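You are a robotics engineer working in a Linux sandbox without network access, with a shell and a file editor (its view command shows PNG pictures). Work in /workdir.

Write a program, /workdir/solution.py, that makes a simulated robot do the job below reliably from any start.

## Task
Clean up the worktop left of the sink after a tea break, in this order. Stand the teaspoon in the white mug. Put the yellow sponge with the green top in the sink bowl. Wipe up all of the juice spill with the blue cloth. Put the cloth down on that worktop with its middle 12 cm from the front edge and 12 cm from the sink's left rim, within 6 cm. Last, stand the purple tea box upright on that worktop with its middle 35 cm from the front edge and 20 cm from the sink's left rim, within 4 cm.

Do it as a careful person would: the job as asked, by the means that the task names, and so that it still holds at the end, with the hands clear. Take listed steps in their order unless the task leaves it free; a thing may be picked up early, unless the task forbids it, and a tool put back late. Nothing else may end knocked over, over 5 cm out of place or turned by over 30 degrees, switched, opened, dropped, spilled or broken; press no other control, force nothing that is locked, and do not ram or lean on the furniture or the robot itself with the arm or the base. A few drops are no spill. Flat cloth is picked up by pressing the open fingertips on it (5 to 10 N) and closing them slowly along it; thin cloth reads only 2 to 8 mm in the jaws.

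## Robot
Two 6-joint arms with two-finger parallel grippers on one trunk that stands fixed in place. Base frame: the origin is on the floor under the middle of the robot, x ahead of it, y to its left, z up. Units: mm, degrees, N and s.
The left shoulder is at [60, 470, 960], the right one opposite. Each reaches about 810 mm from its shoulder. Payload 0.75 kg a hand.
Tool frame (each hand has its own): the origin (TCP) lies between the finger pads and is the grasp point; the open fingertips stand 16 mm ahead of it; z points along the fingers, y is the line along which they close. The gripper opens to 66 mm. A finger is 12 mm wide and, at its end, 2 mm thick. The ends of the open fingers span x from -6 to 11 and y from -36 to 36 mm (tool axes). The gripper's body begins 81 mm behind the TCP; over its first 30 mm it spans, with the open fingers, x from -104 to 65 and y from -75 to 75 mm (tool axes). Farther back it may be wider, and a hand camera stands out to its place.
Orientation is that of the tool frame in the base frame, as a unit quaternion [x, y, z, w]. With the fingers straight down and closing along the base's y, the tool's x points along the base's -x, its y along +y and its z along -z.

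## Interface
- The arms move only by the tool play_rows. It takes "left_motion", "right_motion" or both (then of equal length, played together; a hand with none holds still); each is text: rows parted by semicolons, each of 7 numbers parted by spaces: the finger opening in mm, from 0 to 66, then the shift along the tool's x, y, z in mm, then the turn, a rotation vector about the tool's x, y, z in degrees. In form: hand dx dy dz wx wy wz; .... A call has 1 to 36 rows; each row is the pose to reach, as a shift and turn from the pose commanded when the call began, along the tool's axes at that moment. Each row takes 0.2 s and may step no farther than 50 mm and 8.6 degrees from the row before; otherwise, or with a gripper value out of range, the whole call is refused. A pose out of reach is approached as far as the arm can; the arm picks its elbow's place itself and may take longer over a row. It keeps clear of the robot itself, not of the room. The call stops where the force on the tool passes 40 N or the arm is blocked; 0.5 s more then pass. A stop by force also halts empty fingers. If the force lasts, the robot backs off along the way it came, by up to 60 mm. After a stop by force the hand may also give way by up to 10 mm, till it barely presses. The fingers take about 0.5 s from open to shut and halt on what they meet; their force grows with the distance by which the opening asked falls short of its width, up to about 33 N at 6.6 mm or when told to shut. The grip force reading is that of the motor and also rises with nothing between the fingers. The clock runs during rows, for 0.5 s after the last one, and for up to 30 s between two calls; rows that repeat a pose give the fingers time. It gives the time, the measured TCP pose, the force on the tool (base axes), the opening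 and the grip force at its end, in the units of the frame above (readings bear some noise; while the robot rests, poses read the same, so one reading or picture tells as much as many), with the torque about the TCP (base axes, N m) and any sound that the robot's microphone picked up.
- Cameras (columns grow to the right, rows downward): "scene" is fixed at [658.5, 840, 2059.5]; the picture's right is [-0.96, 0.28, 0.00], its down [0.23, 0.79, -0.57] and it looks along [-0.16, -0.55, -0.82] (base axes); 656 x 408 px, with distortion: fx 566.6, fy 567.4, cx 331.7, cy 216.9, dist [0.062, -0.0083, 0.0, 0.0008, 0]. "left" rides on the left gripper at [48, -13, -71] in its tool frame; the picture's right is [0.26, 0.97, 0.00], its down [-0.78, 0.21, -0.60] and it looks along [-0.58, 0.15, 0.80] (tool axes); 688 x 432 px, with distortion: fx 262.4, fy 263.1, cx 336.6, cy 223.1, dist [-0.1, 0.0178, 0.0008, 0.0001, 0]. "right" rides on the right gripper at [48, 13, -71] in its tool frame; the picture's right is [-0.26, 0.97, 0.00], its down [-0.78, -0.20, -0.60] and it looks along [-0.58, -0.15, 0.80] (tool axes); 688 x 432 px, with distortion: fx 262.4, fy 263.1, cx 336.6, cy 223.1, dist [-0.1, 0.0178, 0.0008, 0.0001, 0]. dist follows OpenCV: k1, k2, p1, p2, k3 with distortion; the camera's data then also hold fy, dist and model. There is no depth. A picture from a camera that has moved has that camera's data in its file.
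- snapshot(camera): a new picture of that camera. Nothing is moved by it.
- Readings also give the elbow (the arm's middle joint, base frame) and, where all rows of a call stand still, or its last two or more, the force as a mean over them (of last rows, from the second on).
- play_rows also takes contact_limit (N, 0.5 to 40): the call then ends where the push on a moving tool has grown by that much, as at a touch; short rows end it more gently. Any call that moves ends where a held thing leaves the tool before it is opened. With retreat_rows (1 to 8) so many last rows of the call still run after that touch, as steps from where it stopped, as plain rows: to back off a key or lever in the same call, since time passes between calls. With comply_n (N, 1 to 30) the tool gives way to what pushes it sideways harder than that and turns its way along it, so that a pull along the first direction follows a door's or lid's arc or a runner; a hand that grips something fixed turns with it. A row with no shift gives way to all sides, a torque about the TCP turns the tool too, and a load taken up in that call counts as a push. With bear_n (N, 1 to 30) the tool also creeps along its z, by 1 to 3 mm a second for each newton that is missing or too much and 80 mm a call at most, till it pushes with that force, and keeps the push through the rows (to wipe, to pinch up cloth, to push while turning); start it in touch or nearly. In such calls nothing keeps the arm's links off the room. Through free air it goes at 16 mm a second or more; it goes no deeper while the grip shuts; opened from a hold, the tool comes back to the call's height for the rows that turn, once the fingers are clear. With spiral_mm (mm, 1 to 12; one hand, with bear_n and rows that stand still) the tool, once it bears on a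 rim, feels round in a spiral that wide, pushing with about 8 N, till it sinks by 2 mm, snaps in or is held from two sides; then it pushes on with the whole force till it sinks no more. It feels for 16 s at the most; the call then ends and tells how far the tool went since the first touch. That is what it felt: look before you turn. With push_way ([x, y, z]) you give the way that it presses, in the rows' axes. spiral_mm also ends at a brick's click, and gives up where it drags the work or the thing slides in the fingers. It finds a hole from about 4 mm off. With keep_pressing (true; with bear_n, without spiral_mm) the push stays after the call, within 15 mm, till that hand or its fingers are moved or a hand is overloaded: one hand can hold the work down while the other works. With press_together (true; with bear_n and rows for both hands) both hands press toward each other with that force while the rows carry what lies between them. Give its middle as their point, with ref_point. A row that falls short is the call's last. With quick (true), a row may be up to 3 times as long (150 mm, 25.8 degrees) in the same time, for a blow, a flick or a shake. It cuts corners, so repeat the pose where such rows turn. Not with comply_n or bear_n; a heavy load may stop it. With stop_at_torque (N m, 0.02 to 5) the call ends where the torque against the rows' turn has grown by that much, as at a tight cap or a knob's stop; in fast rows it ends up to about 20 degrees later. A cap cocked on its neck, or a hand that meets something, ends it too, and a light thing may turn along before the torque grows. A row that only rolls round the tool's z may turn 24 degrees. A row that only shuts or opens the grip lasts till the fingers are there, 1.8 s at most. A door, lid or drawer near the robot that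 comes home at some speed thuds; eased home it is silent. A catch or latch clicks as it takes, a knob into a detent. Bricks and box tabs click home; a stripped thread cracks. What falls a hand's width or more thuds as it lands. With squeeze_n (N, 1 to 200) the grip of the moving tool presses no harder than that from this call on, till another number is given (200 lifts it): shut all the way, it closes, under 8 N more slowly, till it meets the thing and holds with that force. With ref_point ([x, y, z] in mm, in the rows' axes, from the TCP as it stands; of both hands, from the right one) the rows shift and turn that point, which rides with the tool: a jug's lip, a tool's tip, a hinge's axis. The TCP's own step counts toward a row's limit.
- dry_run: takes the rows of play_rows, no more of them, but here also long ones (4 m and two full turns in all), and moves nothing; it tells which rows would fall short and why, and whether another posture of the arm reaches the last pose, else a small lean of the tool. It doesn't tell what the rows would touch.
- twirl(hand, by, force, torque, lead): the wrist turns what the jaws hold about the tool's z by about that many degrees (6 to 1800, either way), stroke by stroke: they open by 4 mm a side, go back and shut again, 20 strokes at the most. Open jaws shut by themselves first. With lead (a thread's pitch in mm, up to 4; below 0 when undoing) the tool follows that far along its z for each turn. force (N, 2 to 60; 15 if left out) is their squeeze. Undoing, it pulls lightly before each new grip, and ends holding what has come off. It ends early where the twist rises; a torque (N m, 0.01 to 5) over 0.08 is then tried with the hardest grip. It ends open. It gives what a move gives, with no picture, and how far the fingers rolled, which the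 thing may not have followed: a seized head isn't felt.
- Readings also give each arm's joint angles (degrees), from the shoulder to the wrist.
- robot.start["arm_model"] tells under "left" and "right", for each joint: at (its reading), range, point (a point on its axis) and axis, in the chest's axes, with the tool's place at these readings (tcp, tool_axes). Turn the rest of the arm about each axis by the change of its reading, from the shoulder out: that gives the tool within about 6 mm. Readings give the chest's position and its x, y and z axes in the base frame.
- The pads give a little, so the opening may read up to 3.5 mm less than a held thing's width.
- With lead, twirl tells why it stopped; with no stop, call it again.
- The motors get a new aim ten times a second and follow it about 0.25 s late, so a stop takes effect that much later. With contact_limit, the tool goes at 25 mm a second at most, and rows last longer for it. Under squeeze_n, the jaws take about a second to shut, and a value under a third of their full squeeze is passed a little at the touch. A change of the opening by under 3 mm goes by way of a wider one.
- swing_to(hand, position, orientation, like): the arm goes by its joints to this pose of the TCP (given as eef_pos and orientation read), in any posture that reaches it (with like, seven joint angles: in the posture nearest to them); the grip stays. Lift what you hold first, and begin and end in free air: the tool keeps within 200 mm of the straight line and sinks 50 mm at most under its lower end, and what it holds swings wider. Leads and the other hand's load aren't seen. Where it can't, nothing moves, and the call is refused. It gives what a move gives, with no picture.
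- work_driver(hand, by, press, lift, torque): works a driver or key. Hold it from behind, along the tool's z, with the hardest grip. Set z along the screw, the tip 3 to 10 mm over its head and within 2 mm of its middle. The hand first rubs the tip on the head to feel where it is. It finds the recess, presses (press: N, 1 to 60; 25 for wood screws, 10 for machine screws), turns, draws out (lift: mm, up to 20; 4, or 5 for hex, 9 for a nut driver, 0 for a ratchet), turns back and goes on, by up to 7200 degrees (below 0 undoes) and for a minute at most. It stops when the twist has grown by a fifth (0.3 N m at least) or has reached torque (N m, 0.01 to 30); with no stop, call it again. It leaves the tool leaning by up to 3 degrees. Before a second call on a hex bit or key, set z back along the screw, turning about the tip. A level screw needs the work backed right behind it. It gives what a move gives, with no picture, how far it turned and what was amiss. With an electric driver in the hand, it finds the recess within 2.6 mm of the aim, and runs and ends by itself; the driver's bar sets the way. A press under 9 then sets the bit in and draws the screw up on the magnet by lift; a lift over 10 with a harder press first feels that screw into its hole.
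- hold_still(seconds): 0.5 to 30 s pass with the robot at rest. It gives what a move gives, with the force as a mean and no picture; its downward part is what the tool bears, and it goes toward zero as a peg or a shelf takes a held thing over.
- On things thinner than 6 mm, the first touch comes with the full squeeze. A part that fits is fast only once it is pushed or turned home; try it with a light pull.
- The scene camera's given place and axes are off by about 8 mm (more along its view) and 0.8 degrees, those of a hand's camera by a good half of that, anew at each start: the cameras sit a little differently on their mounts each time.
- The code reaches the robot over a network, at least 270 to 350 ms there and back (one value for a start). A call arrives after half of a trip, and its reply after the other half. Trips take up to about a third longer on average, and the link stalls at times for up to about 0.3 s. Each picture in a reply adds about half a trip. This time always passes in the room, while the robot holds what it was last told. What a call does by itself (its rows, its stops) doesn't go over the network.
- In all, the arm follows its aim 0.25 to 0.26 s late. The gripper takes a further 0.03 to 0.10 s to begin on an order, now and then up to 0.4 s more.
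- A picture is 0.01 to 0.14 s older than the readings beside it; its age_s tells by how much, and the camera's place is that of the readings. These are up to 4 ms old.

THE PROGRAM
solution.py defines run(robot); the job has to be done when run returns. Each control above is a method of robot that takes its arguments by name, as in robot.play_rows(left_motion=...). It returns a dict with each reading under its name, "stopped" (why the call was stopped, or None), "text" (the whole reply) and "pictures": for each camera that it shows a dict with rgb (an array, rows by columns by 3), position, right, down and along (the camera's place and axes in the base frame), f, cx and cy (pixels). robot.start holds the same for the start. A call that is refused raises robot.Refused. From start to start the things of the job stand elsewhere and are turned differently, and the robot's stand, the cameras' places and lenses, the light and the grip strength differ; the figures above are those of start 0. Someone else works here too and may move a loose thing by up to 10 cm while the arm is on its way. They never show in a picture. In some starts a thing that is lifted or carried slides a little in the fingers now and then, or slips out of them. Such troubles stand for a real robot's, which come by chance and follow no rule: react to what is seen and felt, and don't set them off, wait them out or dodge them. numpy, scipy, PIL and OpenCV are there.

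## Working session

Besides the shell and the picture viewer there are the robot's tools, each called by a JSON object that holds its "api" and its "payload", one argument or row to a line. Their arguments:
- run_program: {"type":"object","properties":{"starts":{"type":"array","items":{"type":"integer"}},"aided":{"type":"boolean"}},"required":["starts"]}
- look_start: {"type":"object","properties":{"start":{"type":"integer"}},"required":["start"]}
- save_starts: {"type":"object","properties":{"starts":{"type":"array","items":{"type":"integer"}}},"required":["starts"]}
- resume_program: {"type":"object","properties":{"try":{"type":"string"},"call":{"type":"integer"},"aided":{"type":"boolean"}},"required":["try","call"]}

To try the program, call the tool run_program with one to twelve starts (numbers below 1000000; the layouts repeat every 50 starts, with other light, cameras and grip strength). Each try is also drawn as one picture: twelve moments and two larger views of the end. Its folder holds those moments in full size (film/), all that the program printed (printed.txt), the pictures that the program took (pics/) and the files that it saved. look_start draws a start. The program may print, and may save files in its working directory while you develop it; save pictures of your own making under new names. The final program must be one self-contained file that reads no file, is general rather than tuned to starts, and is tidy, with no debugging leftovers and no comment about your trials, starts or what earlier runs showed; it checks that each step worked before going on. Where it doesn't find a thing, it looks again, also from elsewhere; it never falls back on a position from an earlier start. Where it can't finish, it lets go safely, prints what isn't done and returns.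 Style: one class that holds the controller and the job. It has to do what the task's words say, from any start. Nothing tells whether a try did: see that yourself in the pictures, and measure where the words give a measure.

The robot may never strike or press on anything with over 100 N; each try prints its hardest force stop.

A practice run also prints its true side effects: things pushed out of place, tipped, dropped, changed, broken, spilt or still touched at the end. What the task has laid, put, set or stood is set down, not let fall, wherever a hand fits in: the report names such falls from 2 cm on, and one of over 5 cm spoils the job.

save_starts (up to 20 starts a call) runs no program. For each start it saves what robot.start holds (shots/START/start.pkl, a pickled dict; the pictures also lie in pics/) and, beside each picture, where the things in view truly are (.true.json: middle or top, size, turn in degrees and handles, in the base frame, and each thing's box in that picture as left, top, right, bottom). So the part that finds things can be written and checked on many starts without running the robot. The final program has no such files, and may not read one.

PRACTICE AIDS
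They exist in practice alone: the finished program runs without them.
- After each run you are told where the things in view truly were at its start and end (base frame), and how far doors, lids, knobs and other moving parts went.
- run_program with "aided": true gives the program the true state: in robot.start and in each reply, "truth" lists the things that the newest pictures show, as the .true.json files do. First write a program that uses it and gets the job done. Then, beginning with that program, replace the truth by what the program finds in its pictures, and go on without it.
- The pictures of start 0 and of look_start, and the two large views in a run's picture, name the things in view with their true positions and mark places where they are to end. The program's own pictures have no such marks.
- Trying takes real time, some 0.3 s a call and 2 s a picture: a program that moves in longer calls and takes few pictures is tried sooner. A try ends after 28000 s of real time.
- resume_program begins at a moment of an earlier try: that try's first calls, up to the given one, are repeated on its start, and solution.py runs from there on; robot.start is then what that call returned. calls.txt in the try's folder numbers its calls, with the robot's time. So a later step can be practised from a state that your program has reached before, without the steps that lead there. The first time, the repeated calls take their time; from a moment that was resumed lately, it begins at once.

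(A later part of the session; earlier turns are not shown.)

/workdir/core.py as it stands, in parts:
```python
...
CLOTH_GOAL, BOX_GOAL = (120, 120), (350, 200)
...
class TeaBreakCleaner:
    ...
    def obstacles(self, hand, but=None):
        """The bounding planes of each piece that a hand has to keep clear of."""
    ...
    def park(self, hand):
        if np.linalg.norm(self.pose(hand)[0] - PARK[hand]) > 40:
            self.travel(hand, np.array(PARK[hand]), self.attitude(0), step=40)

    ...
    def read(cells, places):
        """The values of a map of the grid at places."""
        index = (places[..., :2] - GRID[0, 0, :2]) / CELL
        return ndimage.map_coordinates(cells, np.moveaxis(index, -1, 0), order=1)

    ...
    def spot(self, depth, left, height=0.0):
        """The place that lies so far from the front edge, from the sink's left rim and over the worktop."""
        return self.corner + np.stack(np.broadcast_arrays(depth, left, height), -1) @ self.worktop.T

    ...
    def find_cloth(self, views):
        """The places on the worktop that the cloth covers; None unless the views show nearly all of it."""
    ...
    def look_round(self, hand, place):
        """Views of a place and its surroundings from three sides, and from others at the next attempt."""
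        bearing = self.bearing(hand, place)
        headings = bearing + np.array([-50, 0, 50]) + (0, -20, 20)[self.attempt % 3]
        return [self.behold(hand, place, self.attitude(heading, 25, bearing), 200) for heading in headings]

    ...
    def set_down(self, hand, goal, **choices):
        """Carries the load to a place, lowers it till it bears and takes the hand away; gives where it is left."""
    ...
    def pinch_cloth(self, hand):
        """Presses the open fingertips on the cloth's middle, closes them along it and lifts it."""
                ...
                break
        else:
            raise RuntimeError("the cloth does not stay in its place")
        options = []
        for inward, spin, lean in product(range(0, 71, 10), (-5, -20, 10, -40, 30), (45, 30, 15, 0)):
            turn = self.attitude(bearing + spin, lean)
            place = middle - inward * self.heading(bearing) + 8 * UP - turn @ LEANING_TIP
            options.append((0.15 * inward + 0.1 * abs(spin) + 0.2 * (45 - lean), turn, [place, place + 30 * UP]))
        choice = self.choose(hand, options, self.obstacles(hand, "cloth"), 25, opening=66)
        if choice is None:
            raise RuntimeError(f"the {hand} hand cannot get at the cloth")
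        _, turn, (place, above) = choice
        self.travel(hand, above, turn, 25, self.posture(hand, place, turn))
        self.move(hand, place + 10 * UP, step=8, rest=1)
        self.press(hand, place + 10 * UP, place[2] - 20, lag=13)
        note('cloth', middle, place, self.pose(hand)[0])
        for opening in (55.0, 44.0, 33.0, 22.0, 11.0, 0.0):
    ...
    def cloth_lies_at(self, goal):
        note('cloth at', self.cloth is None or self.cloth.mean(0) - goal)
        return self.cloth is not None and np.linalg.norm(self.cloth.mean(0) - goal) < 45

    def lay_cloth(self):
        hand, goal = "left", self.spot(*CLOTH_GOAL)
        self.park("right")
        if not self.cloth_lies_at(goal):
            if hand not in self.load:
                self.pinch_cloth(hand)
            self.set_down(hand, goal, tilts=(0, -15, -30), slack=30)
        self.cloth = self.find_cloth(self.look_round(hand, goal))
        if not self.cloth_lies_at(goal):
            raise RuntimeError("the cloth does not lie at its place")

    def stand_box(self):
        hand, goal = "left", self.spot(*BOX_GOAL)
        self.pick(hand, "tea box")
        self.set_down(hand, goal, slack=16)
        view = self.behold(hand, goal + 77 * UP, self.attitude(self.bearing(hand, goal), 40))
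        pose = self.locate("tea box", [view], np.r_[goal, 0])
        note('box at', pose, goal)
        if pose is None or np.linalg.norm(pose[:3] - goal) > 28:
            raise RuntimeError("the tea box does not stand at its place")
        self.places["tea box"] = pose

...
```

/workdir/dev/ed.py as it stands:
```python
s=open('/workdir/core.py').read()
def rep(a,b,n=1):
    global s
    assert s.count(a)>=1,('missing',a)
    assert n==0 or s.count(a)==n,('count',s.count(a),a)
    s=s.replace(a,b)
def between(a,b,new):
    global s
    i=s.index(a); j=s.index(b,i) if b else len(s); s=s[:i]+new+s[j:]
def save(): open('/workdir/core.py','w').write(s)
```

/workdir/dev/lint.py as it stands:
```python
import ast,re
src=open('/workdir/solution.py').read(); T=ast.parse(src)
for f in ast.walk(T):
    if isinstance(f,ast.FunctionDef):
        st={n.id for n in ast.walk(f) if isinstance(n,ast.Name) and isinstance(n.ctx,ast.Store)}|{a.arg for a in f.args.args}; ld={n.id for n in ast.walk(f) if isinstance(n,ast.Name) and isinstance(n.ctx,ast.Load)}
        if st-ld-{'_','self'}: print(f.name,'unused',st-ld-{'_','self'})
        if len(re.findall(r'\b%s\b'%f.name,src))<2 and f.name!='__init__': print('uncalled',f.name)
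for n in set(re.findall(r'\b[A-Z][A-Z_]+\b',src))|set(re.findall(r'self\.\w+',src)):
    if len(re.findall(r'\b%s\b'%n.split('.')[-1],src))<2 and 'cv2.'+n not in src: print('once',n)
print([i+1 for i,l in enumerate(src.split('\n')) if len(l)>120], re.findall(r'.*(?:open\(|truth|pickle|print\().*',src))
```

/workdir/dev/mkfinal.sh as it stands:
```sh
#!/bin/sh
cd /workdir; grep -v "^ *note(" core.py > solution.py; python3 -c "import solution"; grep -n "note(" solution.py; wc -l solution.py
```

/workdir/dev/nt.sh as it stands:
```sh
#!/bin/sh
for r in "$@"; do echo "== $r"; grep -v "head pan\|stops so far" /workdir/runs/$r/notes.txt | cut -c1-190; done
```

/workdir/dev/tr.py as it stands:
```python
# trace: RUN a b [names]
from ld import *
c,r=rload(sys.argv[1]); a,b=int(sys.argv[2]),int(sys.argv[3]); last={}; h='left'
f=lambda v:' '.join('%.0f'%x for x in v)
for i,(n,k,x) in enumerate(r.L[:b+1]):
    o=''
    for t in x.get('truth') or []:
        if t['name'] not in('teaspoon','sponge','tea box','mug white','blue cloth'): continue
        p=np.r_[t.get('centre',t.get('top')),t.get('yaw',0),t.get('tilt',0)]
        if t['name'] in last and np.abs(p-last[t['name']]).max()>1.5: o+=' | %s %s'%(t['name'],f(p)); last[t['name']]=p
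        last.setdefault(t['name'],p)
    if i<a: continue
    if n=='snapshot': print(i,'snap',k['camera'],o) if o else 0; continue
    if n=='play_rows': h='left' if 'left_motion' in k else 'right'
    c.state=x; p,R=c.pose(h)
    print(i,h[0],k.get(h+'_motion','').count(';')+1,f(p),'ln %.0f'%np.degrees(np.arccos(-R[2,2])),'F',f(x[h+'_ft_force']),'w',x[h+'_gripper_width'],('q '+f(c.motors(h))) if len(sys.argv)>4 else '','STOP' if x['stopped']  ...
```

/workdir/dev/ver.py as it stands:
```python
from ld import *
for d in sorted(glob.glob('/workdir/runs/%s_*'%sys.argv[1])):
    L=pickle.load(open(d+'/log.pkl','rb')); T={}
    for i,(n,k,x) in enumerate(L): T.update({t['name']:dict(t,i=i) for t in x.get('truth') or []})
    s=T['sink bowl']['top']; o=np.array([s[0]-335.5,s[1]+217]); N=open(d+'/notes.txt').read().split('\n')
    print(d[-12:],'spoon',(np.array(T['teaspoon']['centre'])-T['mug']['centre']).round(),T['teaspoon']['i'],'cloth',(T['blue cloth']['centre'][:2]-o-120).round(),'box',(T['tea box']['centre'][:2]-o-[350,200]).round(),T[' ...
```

```bash
cd /workdir/dev; python3 ver.py 033; for s in 93 71 57 69 75 84; do sh nt.sh 033_start$s | grep "==\|cloth\|wipe\|clings\|set down sponge" | cut -c1-110; done; sh nt.sh 033_start75 | grep release; python3 tr.py 033_start75 110 440 | grep "blue cloth" | sed 's/F .* w/w/' | awk 'NR%2==0' | head -70;  python3 tr.py 033_start69 240 300 | grep "tea box\|STOP"
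```

```text
/033_start57 spoon [ 13. -22.  22.] 304 cloth [ -4. -19.] box [-6. -5.] 0 w ['7.40'] juice ['0']
/033_start69 spoon [ 10. -19.  28.] 362 cloth [  8. -30.] box [-6.  2.] 0 w ['7.20'] juice ['0']
/033_start71 spoon [37.  4. 23.] 310 cloth [ -8. -18.] box [-4. -2.] 0 w ['7.20'] juice ['0']
/033_start75 spoon [ 3. -3. 24.] 465 cloth [ 34. -14.] box [-4. -1.] 0 w ['7.40'] juice ['0']
/033_start84 spoon [ 1.  1. 22.] 291 cloth [-10.  -1.] box [-8. -7.] 0 w ['7.70'] juice ['0']
/033_start93 spoon [ 26. -12.  22.] 295 cloth [ -4. -36.] box [-6.  1.] 0 w ['7.60'] juice ['0']
== 033_start93
100 set down sponge [ 550.4 -263.1  732. ] [ 550.6 -260.2  729.6] 56.70
106 clings 1 0
108 clings -1 0
124 cloth [ 340.8 -203.   850. ] [ 331.4 -179.1  875. ] [ 332.  -181.2  871.7]
131 cloth width 8.70
143 set down cloth [376.7  -2.6 871.2] [379.3  -4.  873.7] 8.50
205 cloth [402.8  -2.4 850. ] [405.4  -4.9 875.5] [408.   -5.9 871.8]
212 cloth width 9.40
226 wipe [  0.   0. -21.] [558.5 -23.  874.1]
240 cloth at True
248 set down cloth [410.4 -15.9 871.9] [410.9 -17.7 878.3] 8.90
257 cloth at [ -1.8 -41.2   0. ]
== 033_start71
114 set down sponge [ 559.4 -263.6  731.6] [ 561.7 -261.6  727.4] 51.30
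120 clings 1 0
122 clings -1 0
138 cloth [ 347.2 -203.   850. ] [ 337.6 -179.2  875. ] [ 338.5 -181.4  871.6]
144 cloth width 9.40
156 set down cloth [389.1  31.3 871.7] [390.3  30.3 874.9] 9.00
218 cloth [407.7  20.2 850. ] [406.9  20.9 875.9] [411.   17.4 872.3]
224 cloth width 9.90
238 wipe [  0.   0. -21.] [561.4 -21.3 875. ]
252 cloth at True
262 set down cloth [411.   16.  872.4] [413.5  15.8 875.6] 9.50
271 cloth at [ -3.1 -18.4   0. ]
== 033_start57
107 set down sponge [ 603.  -223.3  733.4] [ 604.3 -223.1  730. ] 26.30
113 clings 1 0
115 clings -1 0
131 cloth [ 394.4 -153.9  850. ] [ 392.2 -148.7  875. ] [ 391.9 -152.5  874.2]
138 cloth width 10.10
152 set down cloth [454.2  64.  874.2] [454.4  62.4 874.8] 10.00
214 cloth [453.6  66.3 850. ] [455.9  63.5 875.5] [459.5  61.5 872.9]
221 cloth width 8.70
234 wipe [  0.   0. -18.] [610.6  20.8 875.7]
248 cloth at True
259 set down cloth [462.8  60.3 872.7] [466.1  58.5 876. ] 8.60
268 cloth at [ -0.6 -14.8   0. ]
== 033_start69
108 set down sponge [ 548.9 -261.9  732.5] [ 549.4 -260.3  728.9] 55.30
114 clings 1 0
116 clings -1 0
137 cloth [ 339.1 -203.2  850. ] [ 333.6 -188.5  875. ] [ 334.4 -190.2  874.7]
144 cloth width 8.30
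156 set down cloth [431.1  19.3 874.4] [433.   19.  875.7] 8.20
211 cloth [424.8  14.7 850. ] [424.7  11.1 875.5] [426.9   8.7 873. ]
218 cloth width 9.60
230 wipe [  0.   0. -15.] [552.6 -20.3 880.9]
244 cloth at True
252 set down cloth [431.7   1.3 872.8] [432.3  -1.1 881.3] 9.10
261 cloth at [ 14.3 -38.1   0. ]
== 033_start75
102 set down sponge [ 557.1 -261.8  732.6] [ 557.6 -260.2  729.4] 56.50
108 clings 1 0
110 clings -1 0
125 cloth [ 345.8 -201.7  850. ] [ 336.3 -177.9  875. ] [ 337.1 -181.2  874.1]
131 cloth width 9.30
142 set down cloth [446.9  19.6 873.7] [448.7  18.  882.5] 9.30
199 cloth [434.   -6.5 850. ] [409.1  27.5 874. ] [413.7  25.  870.1]
205 cloth width 2.10
220 wipe [  0.   0. -24.] [559.1 -16.3 868.7]
234 cloth at True
242 set down cloth [392.   45.1 870.3] [395.9  41.4 884.9] 2.00
251 cloth at [65.1  1.1  0. ]
292 cloth at [57.1  3.4  0. ]
305 cloth [461.1  22.4 850. ] [463.3  19.5 875.5] [466.8  16.4 873. ]
311 cloth width 11.00
323 set down cloth [436.4  -1.4 873.2] [436.1  -3.4 876.1] 10.20
332 cloth at [ 42.6 -21.5   0. ]
373 cloth at [ 37.3 -16.8   0. ]
379 cloth at [ 40.7 -19.8   0. ]
420 cloth at [ 36.  -15.9   0. ]
426 cloth at [ 39.7 -18.5   0. ]
== 033_start84
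102 set down sponge [ 547.4 -265.4  733.1] [ 548.7 -265.5  727.6] 56.70
108 clings 1 0
110 clings -1 0
125 cloth [ 335.8 -205.6  850. ] [ 326.5 -181.6  875. ] [ 327.7 -183.9  873.8]
131 cloth width 9.40
141 set down cloth [376.9   8.3 873.6] [379.1   8.4 881.2] 8.70
202 cloth [400.4   5.5 850. ] [402.2   2.4 875.5] [406.2   0.2 873.3]
208 cloth width 9.50
221 wipe [  0.   0. -18.] [572.3 -10.5 876.9]
235 cloth at True
244 set down cloth [404.6  10.5 873. ] [406.2   7.7 879.7] 8.90
253 cloth at [-8.7 -4.   0. ]
91 release 2.90 [ 557.1 -261.8  732.6] [ 63.8 -48.3   6. ]
133 release 44.14 [446.9  19.6 873.7] [ 8.5 20.1 30.6]
234 release 88.27 [392.   45.1 870.3] [-0.9  0.6 40. ]
312 release 27.10 [436.4  -1.4 873.2] [-3.5  7.9 38.7]
448 release 0.10 [635.1  99.1 917.7] [0. 0. 3.]
127 l 1 339 -181 873 ln 47 w 46.6    | blue cloth 345 -206 858 0 0
132 l 5 335 -179 911 ln 43 w 9.3    | blue cloth 336 -200 882 0 0
134 l 16 447 20 902 ln 47 w 9.3    | blue cloth 432 -1 875 0 0
137 l 2 448 19 893 ln 47 w 9.3    | blue cloth 433 -2 870 0 0
140 l 2 448 19 885 ln 47 w 9.3    | blue cloth 433 -2 866 0 0
143 l 2 447 20 876 ln 47 w 65.7    | blue cloth 437 -5 862 0 0
194 l 2 411 27 872 ln 0 w 66.0    | blue cloth 436 -3 861 0 0
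201 l 1 417 27 870 ln 2 w 44.1    | blue cloth 437 -9 861 0 0
203 l 1 416 27 871 ln 2 w 20.5    | blue cloth 431 -18 861 0 0
206 l 6 407 31 910 ln 2 w 2.0    | blue cloth 425 -13 867 0 0
208 l 4 557 -16 894 ln 47 w 2.0    | blue cloth 481 -18 866 0 0
220 l 2 559 -16 869 ln 48 w 2.0    | blue cloth 483 -18 862 0 0
222 l 4 630 115 869 ln 48 w 2.0    | blue cloth 568 45 863 0 0
224 l 5 578 -35 869 ln 48 w 2.0    | blue cloth 512 -56 861 0 0
226 l 4 652 98 869 ln 48 w 2.0    | blue cloth 583 15 862 0 0
228 l 5 556 -16 901 ln 45 w 2.0    | blue cloth 526 -55 864 0 0
235 l 13 394 44 905 ln 3 w 2.0    | blue cloth 460 25 868 0 0 | tea box 353 105 889 -106 0
296 l 4 463 20 886 ln 15 w 65.8    | blue cloth 462 28 864 0 0
305 l 2 467 16 873 ln 17 w 65.6    | blue cloth 466 26 862 0 0
312 l 6 465 19 912 ln 13 w 10.3    | blue cloth 459 25 885 0 0
314 l 4 437 -3 899 ln 17 w 10.2    | blue cloth 435 4 875 0 0
316 l 2 436 -2 892 ln 17 w 10.2    | blue cloth 434 4 870 0 0
320 l 2 436 -3 883 ln 17 w 10.2    | blue cloth 434 4 866 0 0
324 l 2 436 -4 876 ln 18 w 65.4    | blue cloth 444 6 862 0 0
282 l 5 344 108 947 ln 48 F 4 -1 -9 w 59.6    | tea box 349 109 900 -126 0
283 l 25 417 107 990 ln 48 F -12 7 -3 w 26.4  STOP  | tea box 360 107 889 -121 0
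```

```bash
cd /workdir; python3 - <<'E'
exec(open('dev/ed.py').read())
rep('''self.obstacles(hand, "cloth"), 25, opening=66)''','''self.obstacles(hand, "cloth"), 20, opening=66)''')
between('    def lay_cloth(self):','    def stand_box(self):','''    def lay_cloth(self):
        hand, goal = "left", self.spot(*CLOTH_GOAL)
        self.park("right")
        if self.cloth_lies_at(goal):
            return
        if hand not in self.load:
            self.pinch_cloth(hand)
        self.set_down(hand, goal, tilts=(0, -15, -30), slack=30)
        self.cloth = self.find_cloth(self.look_round(hand, goal))
        if not self.cloth_lies_at(goal):
            raise RuntimeError("the cloth does not lie at its place")

''')
save()
E
cp core.py dev/core_v9.py; sh dev/mkfinal.sh; python3 dev/lint.py; diff dev/final_v8.py solution.py; cd dev; export OMP_NUM_THREADS=1 OPENBLAS_NUM_THREADS=1; (timeout 550 python3 mock.py 0 9 > /tmp/m1 2>&1 &  timeout 550 python3 mock.py 10 19 > /tmp/m2 2>&1; wait); cat /tmp/m1 /tmp/m2 | grep -o "^[0-9]* \|clo.*" | paste - - | cut -c1-110
```

```text
1373 solution.py
once ZY
[] ['            print(f"{words}: {error}")', '        print("Not done: " + "; ".join(words for words, _ in steps) if steps else "The job is done.")']
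1077a1078,1080
>         if load["name"] == "sponge":
>             # The sponge slides in the fingers till their tips bear, and these must not scrape as they open.
>             self.rise(hand, 3)
1259,1260c1262,1263
<         for inward, spin in product(range(0, 71, 10), (-5, -20, 10, -40, 30)):
<             turn = self.attitude(bearing + spin, 45)
---
>         for inward, spin, lean in product(range(0, 71, 10), (-5, -20, 10, -40, 30), (45, 30, 15, 0)):
>             turn = self.attitude(bearing + spin, lean)
1262,1263c1265,1266
<             options.append((0.15 * inward + 0.1 * abs(spin), turn, [place, place + 30 * UP]))
<         choice = self.choose(hand, options, self.obstacles(hand, "cloth"), opening=66)
---
>             options.append((0.15 * inward + 0.1 * abs(spin) + 0.2 * (45 - lean), turn, [place, place + 30 * UP]))
>         choice = self.choose(hand, options, self.obstacles(hand, "cloth"), 20, opening=66)
1322a1326,1328
>     def cloth_lies_at(self, goal):
>         return self.cloth is not None and np.linalg.norm(self.cloth.mean(0) - goal) < 45
> 
1325a1332,1333
>         if self.cloth_lies_at(goal):
>             return
1330c1338
<         if self.cloth is None or np.linalg.norm(self.cloth.mean(0) - goal) > 45:
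---
>         if not self.cloth_lies_at(goal):
0 	clol:ln45,e54 d0 teal:ln48,e72 d0   5s
1 	clol:ln45,e64 d0 teal:ln48,e132 d0   4s
2 	clol:ln45,e54 d0 teal:ln48,e61 d0   4s
3 	clol:ln45,e54 d0 teal:ln48,e79 d16   4s
4 	clol:ln45,e53 d0 teal:ln44,e134 d0   5s
5 	clol:ln45,e48 d10 teal:ln44,e130 d0 {'folded@insert_sp<stand_spo<achieves': -153, 'folded@rise<insert_sp<st
6 	clol:ln45,e64 d0 teal:ln48,e139 d0   5s
7 	clol:ln45,e54 d0 teal:ln48,e116 d0 {'hit tea box@wipe<wipe_spil<achieves': -5}  4s
8 	clol:ln45,e54 d0 teal:ln48,e130 d5   5s
9 	clol:ln45,e53 d0 teal:ln48,e125 d0   5s
10 	clol:ln45,e65 d0 teal:ln48,e130 d0   5s
11 	clol:ln45,e48 d0 teal:ln48,e128 d0   4s
12 	clol:ln45,e48 d0 teal:ln48,e123 d0 {'elbow@clings<shed_spon<set_down<sink_spon': 32, 'elbow@travel<park<si
13 	clol:ln45,e48 d0 teal:ln48,e80 d0   4s
14 	clol:ln45,e64 d0 teal:ln48,e138 d0   5s
15 	clol:ln45,e53 d0 teal:ln48,e127 d0   5s
16 	clol:ln45,e53 d0 teal:ln48,e90 d0  ['fetch l ln10,e76'] 3s
17 	clol:ln45,e53 d0 teal:ln48,e73 d0   5s
18 	clol:ln45,e48 d0 teal:ln48,e132 d0 {'folded@insert_sp<stand_spo<achieves': -151, 'folded@rise<insert_sp<st
19 	clol:ln45,e48 d30 teal:ln48,e92 d0   7s
```

{"api": "run_program", "payload": {
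  "starts": [44,45,46,47,48,49,321,325,336,338,343,319]
}}

```text
start 44: the program ran to its end; ended at 386 s after 213 calls; force stops 0; side effects: none; picture: runs/034_start44/film.png
truly, at the start (base frame, mm): teaspoon middle [498.0, 94.0, 857.0], turned -107.0 degrees; sponge middle [380.0, 77.0, 866.0]; sink bowl top [675.0, -267.0, 712.0], turned -90.0 degrees; blue cloth middle [394.0, -153.0, 856.0], its own corners [[345.0, -40.0, 851.0], [347.0, -58.0, 860.0], [361.0, -43.0, 857.0], [359.0, -48.0, 855.0]], 27% lying open; left worktop top [688.0, 580.0, 850.0], turned -90.0 degrees; tea box middle [421.0, 227.0, 889.0], turned 5.0 degrees; mug middle [411.0, 381.0, 897.0], turned 172.0 degrees
truly, at the end (base frame, mm): teaspoon middle [440.0, 365.0, 919.0], turned 121.0 degrees; mug white top [429.0, 379.0, 857.0], turned 172.0 degrees; sponge middle [606.0, -206.0, 726.0]; sink bowl top [675.0, -267.0, 712.0], turned -90.0 degrees; blue cloth middle [464.0, 59.0, 862.0], its own corners [[344.0, 55.0, 851.0], [360.0, 56.0, 862.0], [355.0, 77.0, 855.0], [357.0, 69.0, 855.0]], 23% lying open; left worktop top [688.0, 580.0, 850.0], turned -90.0 degrees; tea box middle [684.0, 149.0, 889.0], turned -28.0 degrees; mug middle [411.0, 381.0, 897.0], turned 172.0 degrees
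truly, parts that move: tap lever turns from 0 (shut) to 24 (open) degrees: -0 at the start, -0 to -0 on the way, -0 at the end; tap spout turns from 0 (shut) to 100 (open) degrees: 0 at the start, 0 to 0 on the way, 0 at the end
The job is done.

start 45: the program ran to its end; ended at 395 s after 212 calls; force stops 0; side effects: none; picture: runs/034_start45/film.png
truly, at the start (base frame, mm): teaspoon middle [509.0, 138.0, 857.0], turned -98.0 degrees; mug white top [508.0, 395.0, 857.0], turned 44.0 degrees; sponge middle [498.0, -39.0, 866.0]; sink bowl top [625.0, -317.0, 712.0], turned -90.0 degrees; blue cloth middle [344.0, -203.0, 856.0], its own corners [[295.0, -90.0, 851.0], [297.0, -108.0, 860.0], [311.0, -93.0, 857.0], [309.0, -98.0, 855.0]], 27% lying open; tea box middle [359.0, 130.0, 889.0], turned 38.0 degrees; mug middle [521.0, 407.0, 897.0], turned 44.0 degrees
truly, at the end (base frame, mm): teaspoon middle [527.0, 385.0, 921.0], turned 154.0 degrees; mug white top [508.0, 395.0, 857.0], turned 44.0 degrees; sponge middle [555.0, -262.0, 725.0]; sink bowl top [625.0, -317.0, 712.0], turned -90.0 degrees; blue cloth middle [414.0, -15.0, 865.0], its own corners [[342.0, -98.0, 854.0], [335.0, -80.0, 884.0], [323.0, -78.0, 879.0], [334.0, -82.0, 877.0]], 21% lying open; tea box middle [637.0, 97.0, 889.0], turned -33.0 degrees; mug middle [521.0, 407.0, 897.0], turned 44.0 degrees
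truly, parts that move: tap lever turns from 0 (shut) to 24 (open) degrees: -0 at the start, -0 to -0 on the way, -0 at the end; tap spout turns from 0 (shut) to 100 (open) degrees: 0 at the start, 0 to 0 on the way, 0 at the end
The job is done.

start 46: the program ran to its end; ended at 388 s after 215 calls; force stops 0; side effects: none; picture: runs/034_start46/film.png
truly, at the start (base frame, mm): teaspoon middle [477.0, 95.0, 857.0], turned 101.0 degrees; mug white top [601.0, 256.0, 857.0], turned -9.0 degrees; sponge middle [369.0, -22.0, 866.0]; sink bowl top [625.0, -317.0, 712.0], turned -90.0 degrees; blue cloth middle [344.0, -203.0, 856.0], its own corners [[295.0, -90.0, 851.0], [297.0, -108.0, 860.0], [311.0, -93.0, 857.0], [309.0, -98.0, 855.0]], 27% lying open; tea box middle [335.0, 147.0, 889.0], turned 96.0 degrees; mug middle [619.0, 253.0, 897.0], turned -9.0 degrees
truly, at the end (base frame, mm): teaspoon middle [615.0, 242.0, 920.0], turned 143.0 degrees; sponge middle [563.0, -268.0, 725.0]; sink bowl top [625.0, -317.0, 712.0], turned -90.0 degrees; blue cloth middle [410.0, -1.0, 865.0], its own corners [[342.0, -93.0, 860.0], [326.0, -55.0, 892.0], [312.0, -51.0, 886.0], [331.0, -68.0, 884.0]], 21% lying open; tea box middle [627.0, 92.0, 889.0], turned 177.0 degrees
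truly, parts that move: tap lever turns from 0 (shut) to 24 (open) degrees: -0 at the start, -0 to -0 on the way, -0 at the end; left sink cupboard door turns from 0 (shut) to 105 (open) degrees: 0 at the start, 0 to 0 on the way, 0 at the end; tap spout turns from 0 (shut) to 100 (open) degrees: 0 at the start, 0 to 0 on the way, 0 at the end
The job is done.

start 47: the program ran to its end; ended at 1154 s after 657 calls; force stops 0; side effects: tea box tipped; mug white was pushed out of place; tea box was dropped, not set down; tea box was let fall 16 cm into its place; picture: runs/034_start47/film.png
truly, at the start (base frame, mm): teaspoon middle [565.0, 184.0, 857.0], turned 18.0 degrees; sponge middle [406.0, 25.0, 866.0]; sink bowl top [676.0, -267.0, 712.0], turned -90.0 degrees; blue cloth middle [394.0, -153.0, 856.0], its own corners [[345.0, -40.0, 851.0], [347.0, -58.0, 860.0], [361.0, -43.0, 857.0], [359.0, -48.0, 855.0]], 27% lying open; left worktop top [688.0, 580.0, 850.0], turned -90.0 degrees; tea box middle [407.0, 234.0, 889.0], turned -103.0 degrees; mug middle [481.0, 412.0, 897.0], turned 16.0 degrees
truly, at the end (base frame, mm): teaspoon middle [484.0, 417.0, 918.0], turned -134.0 degrees; sponge middle [601.0, -217.0, 725.0]; sink bowl top [676.0, -267.0, 712.0], turned -90.0 degrees; blue cloth middle [469.0, 60.0, 864.0], its own corners [[357.0, 24.0, 851.0], [369.0, 33.0, 872.0], [362.0, 49.0, 858.0], [365.0, 42.0, 859.0]], 21% lying open; left worktop top [688.0, 580.0, 850.0], turned -90.0 degrees; tea box middle [354.0, 317.0, 883.0], turned 172.0 degrees; mug middle [491.0, 416.0, 897.0], turned 69.0 degrees
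truly, parts that move: tap lever turns from 0 (shut) to 24 (open) degrees: -0 at the start, -0 to -0 on the way, -0 at the end; left sink cupboard door turns from 0 (shut) to 105 (open) degrees: 0 at the start, 0 to 0 on the way, 0 at the end; tap spout turns from 0 (shut) to 100 (open) degrees: 0 at the start, 0 to 0 on the way, 0 at the end
stand the teaspoon in the mug: the left arm was stopped: stopped in row 8 (left hand): the held thing left the tool; the commanded pose is now the measured one
stand the tea box at its place: the left arm was stopped: stopped in row 22 (left hand): the held thing left the tool; the commanded pose is now the measured one
stand the tea box at its place: the mug has left its place
stand the tea box at its place: the tea box does not stay in its place
stand the tea box at its place: the fingers do not get past the rim of the tea box
stand the tea box at its place: the fingers do not get past the rim of the tea box
stand the tea box at its place: the fingers do not get past the rim of the tea box
Not done: stand the tea box at its place

start 48: the program ran to its end; ended at 376 s after 210 calls; force stops 0; side effects: none; picture: runs/034_start48/film.png
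truly, at the start (base frame, mm): teaspoon middle [459.0, 207.0, 857.0], turned -111.0 degrees; mug white top [635.0, 252.0, 857.0], turned 136.0 degrees; sponge middle [390.0, -6.0, 866.0]; sink bowl top [625.0, -317.0, 712.0], turned -90.0 degrees; blue cloth middle [344.0, -203.0, 856.0], its own corners [[295.0, -90.0, 851.0], [297.0, -108.0, 860.0], [311.0, -93.0, 857.0], [309.0, -98.0, 855.0]], 27% lying open; left worktop top [638.0, 530.0, 850.0], turned -90.0 degrees; tea box middle [349.0, 145.0, 889.0], turned -76.0 degrees; mug middle [622.0, 264.0, 897.0], turned 136.0 degrees
truly, at the end (base frame, mm): teaspoon middle [652.0, 246.0, 919.0], turned 159.0 degrees; mug white top [635.0, 252.0, 857.0], turned 136.0 degrees; sponge middle [554.0, -263.0, 725.0]; sink bowl top [625.0, -317.0, 712.0], turned -90.0 degrees; blue cloth middle [409.0, 2.0, 865.0], its own corners [[312.0, -57.0, 851.0], [321.0, -43.0, 864.0], [305.0, -30.0, 863.0], [311.0, -33.0, 861.0]], 21% lying open; tea box middle [636.0, 98.0, 889.0], turned -3.0 degrees
truly, parts that move: tap lever turns from 0 (shut) to 24 (open) degrees: -0 at the start, -0 to -0 on the way, -0 at the end; left sink cupboard door turns from 0 (shut) to 105 (open) degrees: 0 at the start, 0 to 0 on the way, 0 at the end; tap spout turns from 0 (shut) to 100 (open) degrees: 0 at the start, 0 to 0 on the way, 0 at the end
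The job is done.

start 49: the program ran to its end; ended at 502 s after 278 calls; force stops 0; side effects: none; picture: runs/034_start49/film.png
truly, at the start (base frame, mm): teaspoon middle [518.0, 209.0, 857.0], turned 153.0 degrees; mug white top [569.0, 412.0, 857.0], turned 62.0 degrees; sponge middle [350.0, 50.0, 866.0]; sink bowl top [626.0, -267.0, 712.0], turned -90.0 degrees; blue cloth middle [344.0, -153.0, 856.0], its own corners [[295.0, -40.0, 851.0], [297.0, -58.0, 860.0], [311.0, -43.0, 857.0], [309.0, -48.0, 855.0]], 27% lying open; tea box middle [352.0, 233.0, 889.0], turned 91.0 degrees; mug middle [577.0, 428.0, 897.0], turned 62.0 degrees
truly, at the end (base frame, mm): teaspoon middle [587.0, 408.0, 919.0], turned 172.0 degrees; mug white top [569.0, 412.0, 857.0], turned 62.0 degrees; sponge middle [551.0, -212.0, 725.0]; sink bowl top [626.0, -267.0, 712.0], turned -90.0 degrees; blue cloth middle [425.0, 56.0, 859.0], its own corners [[338.0, -31.0, 851.0], [345.0, -12.0, 858.0], [329.0, -7.0, 856.0], [338.0, -11.0, 854.0]], 25% lying open; tea box middle [635.0, 151.0, 889.0], turned 151.0 degrees; mug middle [577.0, 428.0, 897.0], turned 62.0 degrees
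truly, parts that move: tap spout turns from 0 (shut) to 100 (open) degrees: 0 at the start, 0 to 0 on the way, 0 at the end; tap lever turns from 0 (shut) to 24 (open) degrees: -0 at the start, -0 to -0 on the way, -0 at the end
stand the tea box at its place: the left arm was stopped: stopped in row 10 (left hand): the held thing left the tool; the commanded pose is now the measured one
The job is done.

start 321: the program ran to its end; ended at 407 s after 220 calls; force stops 0; side effects: none; picture: runs/034_start321/film.png
truly, at the start (base frame, mm): teaspoon middle [573.0, 154.0, 857.0], turned 6.0 degrees; mug white top [575.0, 381.0, 857.0], turned -159.0 degrees; sponge middle [350.0, -29.0, 866.0]; sink bowl top [625.0, -317.0, 712.0], turned -90.0 degrees; blue cloth middle [344.0, -203.0, 856.0], its own corners [[295.0, -90.0, 851.0], [297.0, -108.0, 860.0], [311.0, -93.0, 857.0], [309.0, -98.0, 855.0]], 27% lying open; tea box middle [423.0, 123.0, 889.0], turned -75.0 degrees; mug middle [558.0, 374.0, 897.0], turned -159.0 degrees
truly, at the end (base frame, mm): mug white top [575.0, 381.0, 857.0], turned -159.0 degrees; sponge middle [553.0, -265.0, 725.0]; sink bowl top [625.0, -317.0, 712.0], turned -90.0 degrees; blue cloth middle [373.0, -7.0, 871.0], its own corners [[299.0, -70.0, 862.0], [285.0, -27.0, 884.0], [280.0, -30.0, 879.0], [288.0, -35.0, 876.0]], 18% lying open; tea box middle [634.0, 98.0, 889.0], turned -32.0 degrees; mug middle [558.0, 374.0, 897.0], turned -159.0 degrees
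truly, parts that move: tap lever turns from 0 (shut) to 24 (open) degrees: -0 at the start, -0 to -0 on the way, -0 at the end; left sink cupboard door turns from 0 (shut) to 105 (open) degrees: 0 at the start, 0 to 0 on the way, 0 at the end; tap spout turns from 0 (shut) to 100 (open) degrees: 0 at the start, 0 to 0 on the way, 0 at the end
The job is done.

start 325: the program ran to its end; ended at 400 s after 220 calls; force stops 0; side effects: none; picture: runs/034_start325/film.png
truly, at the start (base frame, mm): teaspoon middle [500.0, 131.0, 857.0], turned -167.0 degrees; sponge middle [417.0, -39.0, 866.0]; sink bowl top [626.0, -317.0, 712.0], turned -90.0 degrees; blue cloth middle [344.0, -203.0, 856.0], its own corners [[295.0, -90.0, 851.0], [297.0, -108.0, 860.0], [311.0, -93.0, 857.0], [309.0, -98.0, 855.0]], 27% lying open; left worktop top [638.0, 530.0, 850.0], turned -90.0 degrees; tea box middle [360.0, 103.0, 889.0], turned -101.0 degrees; sink plug middle [576.0, 830.0, 873.0], turned -90.0 degrees; dish brush middle [581.0, 1015.0, 870.0], turned -85.0 degrees
truly, at the end (base frame, mm): teaspoon middle [488.0, 289.0, 919.0], turned 156.0 degrees; sponge middle [546.0, -278.0, 741.0]; sink bowl top [626.0, -317.0, 712.0], turned -90.0 degrees; blue cloth middle [420.0, 9.0, 865.0], its own corners [[441.0, 118.0, 878.0], [469.0, 91.0, 887.0], [487.0, 92.0, 884.0], [478.0, 92.0, 882.0]], 22% lying open; left worktop top [638.0, 530.0, 850.0], turned -90.0 degrees; tea box middle [633.0, 96.0, 889.0], turned -35.0 degrees; mug middle [489.0, 292.0, 897.0], turned -11.0 degrees
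truly, parts that move: tap lever turns from 0 (shut) to 24 (open) degrees: -0 at the start, -0 to -0 on the way, -0 at the end; tap spout turns from 0 (shut) to 100 (open) degrees: 0 at the start, 0 to 0 on the way, 0 at the end
The job is done.

start 336: the program ran to its end; ended at 391 s after 211 calls; force stops 0; side effects: none; picture: runs/034_start336/film.png
truly, at the start (base frame, mm): teaspoon middle [516.0, 150.0, 857.0], turned -168.0 degrees; sponge middle [319.0, -33.0, 866.0]; sink bowl top [625.0, -317.0, 712.0], turned -90.0 degrees; blue cloth middle [344.0, -203.0, 856.0], its own corners [[295.0, -90.0, 851.0], [297.0, -108.0, 860.0], [311.0, -93.0, 857.0], [309.0, -98.0, 855.0]], 27% lying open; left worktop top [638.0, 530.0, 850.0], turned -90.0 degrees; tea box middle [325.0, 139.0, 889.0], turned -71.0 degrees; mug middle [450.0, 346.0, 897.0], turned -161.0 degrees
truly, at the end (base frame, mm): mug white top [467.0, 352.0, 857.0], turned -161.0 degrees; sponge middle [556.0, -263.0, 725.0]; sink bowl top [625.0, -317.0, 712.0], turned -90.0 degrees; blue cloth middle [424.0, 20.0, 867.0], its own corners [[447.0, 131.0, 868.0], [461.0, 112.0, 886.0], [483.0, 112.0, 885.0], [474.0, 110.0, 884.0]], 20% lying open; left worktop top [638.0, 530.0, 850.0], turned -90.0 degrees; tea box middle [637.0, 99.0, 889.0], turned -33.0 degrees; mug middle [450.0, 346.0, 897.0], turned -161.0 degrees
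truly, parts that move: tap lever turns from 0 (shut) to 24 (open) degrees: -0 at the start, -0 to -0 on the way, -0 at the end; left sink cupboard door turns from 0 (shut) to 105 (open) degrees: 0 at the start, 0 to 0 on the way, 0 at the end; tap spout turns from 0 (shut) to 100 (open) degrees: 0 at the start, 0 to 0 on the way, 0 at the end
The job is done.

start 338: the program ran to its end; ended at 516 s after 289 calls; force stops 0; side effects: none; picture: runs/034_start338/film.png
truly, at the start (base frame, mm): teaspoon middle [445.0, 38.0, 857.0], turned 94.0 degrees; mug white top [535.0, 394.0, 857.0], turned 52.0 degrees; sponge middle [345.0, 27.0, 866.0]; sink bowl top [626.0, -317.0, 712.0], turned -90.0 degrees; blue cloth middle [344.0, -203.0, 856.0], its own corners [[295.0, -90.0, 851.0], [297.0, -108.0, 860.0], [311.0, -93.0, 857.0], [309.0, -98.0, 855.0]], 27% lying open; left worktop top [638.0, 530.0, 850.0], turned -90.0 degrees; tea box middle [321.0, 173.0, 889.0], turned -88.0 degrees; mug middle [546.0, 408.0, 897.0], turned 52.0 degrees
truly, at the end (base frame, mm): teaspoon middle [555.0, 387.0, 921.0], turned 171.0 degrees; mug white top [535.0, 394.0, 857.0], turned 52.0 degrees; sponge middle [550.0, -259.0, 742.0]; sink bowl top [626.0, -317.0, 712.0], turned -90.0 degrees; blue cloth middle [413.0, 7.0, 866.0], its own corners [[336.0, -68.0, 860.0], [326.0, -41.0, 888.0], [313.0, -38.0, 884.0], [323.0, -42.0, 883.0]], 21% lying open; left worktop top [638.0, 530.0, 850.0], turned -90.0 degrees; tea box middle [636.0, 101.0, 889.0], turned -33.0 degrees; mug middle [546.0, 408.0, 897.0], turned 52.0 degrees
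truly, parts that move: tap lever turns from 0 (shut) to 24 (open) degrees: -0 at the start, -0 to -0 on the way, -0 at the end; left sink cupboard door turns from 0 (shut) to 105 (open) degrees: 0 at the start, 0 to 0 on the way, 0 at the end; tap spout turns from 0 (shut) to 100 (open) degrees: 0 at the start, 0 to 0 on the way, 0 at the end
stand the teaspoon in the mug: the spoon has to be gripped anew to go into the mug
The job is done.

start 343: the program ran to its end; ended at 400 s after 217 calls; force stops 0; side effects: none; picture: runs/034_start343/film.png
truly, at the start (base frame, mm): teaspoon middle [536.0, 196.0, 857.0], turned -19.0 degrees; mug white top [434.0, 354.0, 857.0], turned -169.0 degrees; sponge middle [477.0, -57.0, 866.0]; sink bowl top [626.0, -317.0, 712.0], turned -90.0 degrees; blue cloth middle [344.0, -203.0, 856.0], its own corners [[295.0, -90.0, 851.0], [297.0, -108.0, 860.0], [311.0, -93.0, 857.0], [309.0, -98.0, 855.0]], 27% lying open; tea box middle [340.0, 141.0, 889.0], turned 154.0 degrees; mug middle [416.0, 350.0, 897.0], turned -169.0 degrees
truly, at the end (base frame, mm): teaspoon middle [443.0, 338.0, 919.0], turned 115.0 degrees; mug white top [434.0, 354.0, 857.0], turned -169.0 degrees; sponge middle [561.0, -258.0, 725.0]; sink bowl top [626.0, -317.0, 712.0], turned -90.0 degrees; blue cloth middle [410.0, -5.0, 867.0], its own corners [[326.0, -78.0, 862.0], [322.0, -46.0, 895.0], [308.0, -37.0, 893.0], [315.0, -43.0, 891.0]], 21% lying open; tea box middle [633.0, 101.0, 889.0], turned 147.0 degrees; mug middle [416.0, 351.0, 897.0], turned -169.0 degrees
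truly, parts that move: tap lever turns from 0 (shut) to 24 (open) degrees: -0 at the start, -0 to -0 on the way, -0 at the end; tap spout turns from 0 (shut) to 100 (open) degrees: 0 at the start, 0 to 0 on the way, 0 at the end
The job is done.

start 319: the program ran to its end; ended at 384 s after 213 calls; force stops 0; side effects: none; picture: runs/034_start319/film.png
truly, at the start (base frame, mm): teaspoon middle [478.0, 105.0, 857.0], turned -106.0 degrees; mug white top [382.0, 304.0, 857.0], turned 21.0 degrees; sponge middle [447.0, -21.0, 866.0]; sink bowl top [625.0, -317.0, 712.0], turned -90.0 degrees; blue cloth middle [344.0, -203.0, 856.0], its own corners [[295.0, -90.0, 851.0], [297.0, -108.0, 860.0], [311.0, -93.0, 857.0], [309.0, -98.0, 855.0]], 27% lying open; left worktop top [638.0, 530.0, 850.0], turned -90.0 degrees; tea box middle [350.0, 107.0, 889.0], turned -127.0 degrees; mug middle [399.0, 310.0, 897.0], turned 21.0 degrees
truly, at the end (base frame, mm): teaspoon middle [397.0, 294.0, 919.0], turned 148.0 degrees; mug white top [382.0, 304.0, 857.0], turned 21.0 degrees; sponge middle [568.0, -247.0, 742.0]; sink bowl top [625.0, -317.0, 712.0], turned -90.0 degrees; blue cloth middle [410.0, -4.0, 866.0], its own corners [[414.0, 110.0, 864.0], [437.0, 93.0, 890.0], [451.0, 98.0, 886.0], [435.0, 96.0, 884.0]], 21% lying open; tea box middle [634.0, 100.0, 889.0], turned -34.0 degrees; mug middle [399.0, 310.0, 897.0], turned 21.0 degrees
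truly, parts that move: tap lever turns from 0 (shut) to 24 (open) degrees: -0 at the start, -0 to -0 on the way, -0 at the end; tap spout turns from 0 (shut) to 100 (open) degrees: 0 at the start, 0 to 0 on the way, 0 at the end
The job is done.
```

View /workdir/runs/034_start47/film.png

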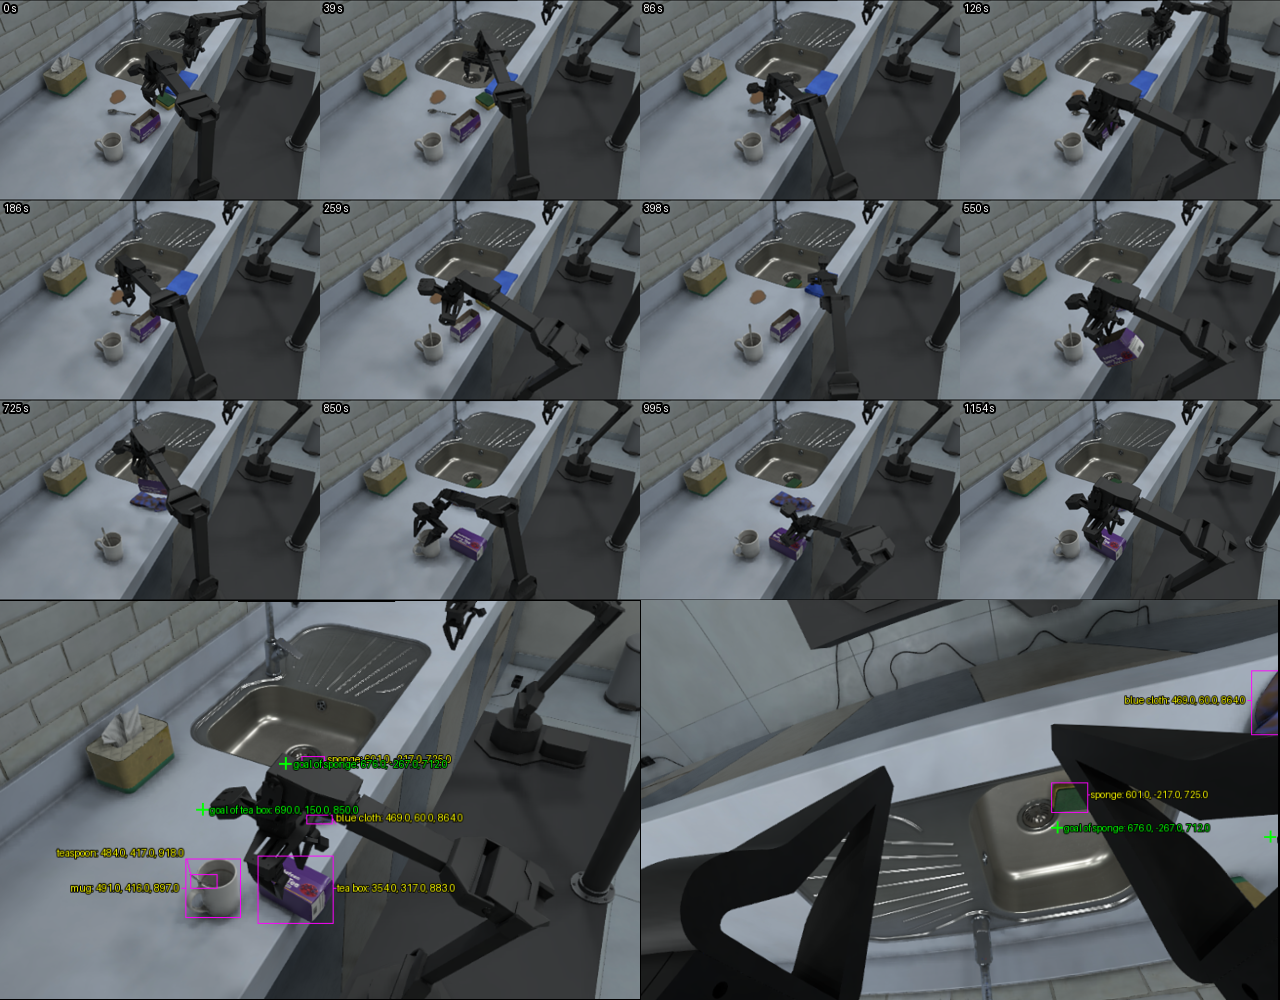

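```bash
cd /workdir; cp solution.py dev/final_v9.py
grep -v "snapshot$\|play_rows$" runs/034_start47/calls.txt; ls runs/034_start47/pics/*.png | xargs -n1 basename | sed 's/.png//;s/_left/l/;s/_right/r/' | tr '\n' ' '; cat dev/lay.py
```

```text
55 104.9 s hold_still
292 533.3 s hold_still
353 654.9 s hold_still
403 751.3 s hold_still
474 865.6 s hold_still
572 1015.7 s hold_still
650 1142.5 s hold_still
000l 000r 000_scene 004r 006r 009r 011r 014r 016r 019r 023l 025l 028l 030l 033l 035l 038l 040l 043l 046l 051l 081r 083r 086r 088r 091r 093r 096r 099l 102l 104l 106l 109l 111l 113l 116l 118l 122l 126l 146r 164l 166l 169l 171l 173l 178l 198l 200l 203r 208r 231r 233r 235r 238l 241l 243l 245l 288r 290r 305l 307l 310l 312l 316l 345r 347r 349r 351r 353r 355r 357r 361l 363l 365l 367l 369l 371l 373l 375l 377l 380l 382l 384l 386l 388l 390l 392l 394l 396l 399l 409r 411r 413r 415r 417r 419r 422r 425l 427l 429l 431l 433l 435l 437l 439l 442l 444l 447l 449l 451l 461r 464r 466r 468r 470r 472r 474r 477l 479l 481l 483l 485l 488l 490l 492l 494l 496l 500l 535r 537r 539r 541r 543r 546r 548r 551l 553l 555l 557l 559l 561l 563l 565l 567l 569l 574l 636r 638r 640r 642r 644r 646r 649r 652l 654l 656l 658l 660l 662l 664l 666l 668l 670l 674l 677l 682l import pickle,numpy as np,json,glob
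def layout(s):
    T={}
    for f in glob.glob(f'/workdir/shots/{s}/pics/*.true.json'):
        d=json.load(open(f)); d=d if isinstance(d,list) else d.get('things',d)
        for t in d: T[t['name']]=t
    sk=T['sink bowl']['top']; fx,ry=sk[0]-336,sk[1]+217
    P={k:np.r_[T[n].get('centre',T[n].get('top'))[:2],850,T[n].get('yaw',0)] for k,n in (('spoon','teaspoon'),('mug','mug white'),('sponge','sponge'),('tea box','tea box')) if n in T}
    return fx,ry,P,T
if __name__=='__main__':
  for s in range(20):
    fx,ry,P,T=layout(s)
    print(s,'%.0f %.0f'%(fx,ry),' | '.join('%s %.0f %.0f %.0f'%(n[:5],p[0]-fx,p[1]-ry,p[3]) for n,p in P.items()))
  print({k:v for k,v in T['sponge'].items()}); print([(n,np.round(np.array(t.get('centre',t.get('top')))-[fx,ry,850]).tolist(),t.get('size')) for n,t in T.items()])
```

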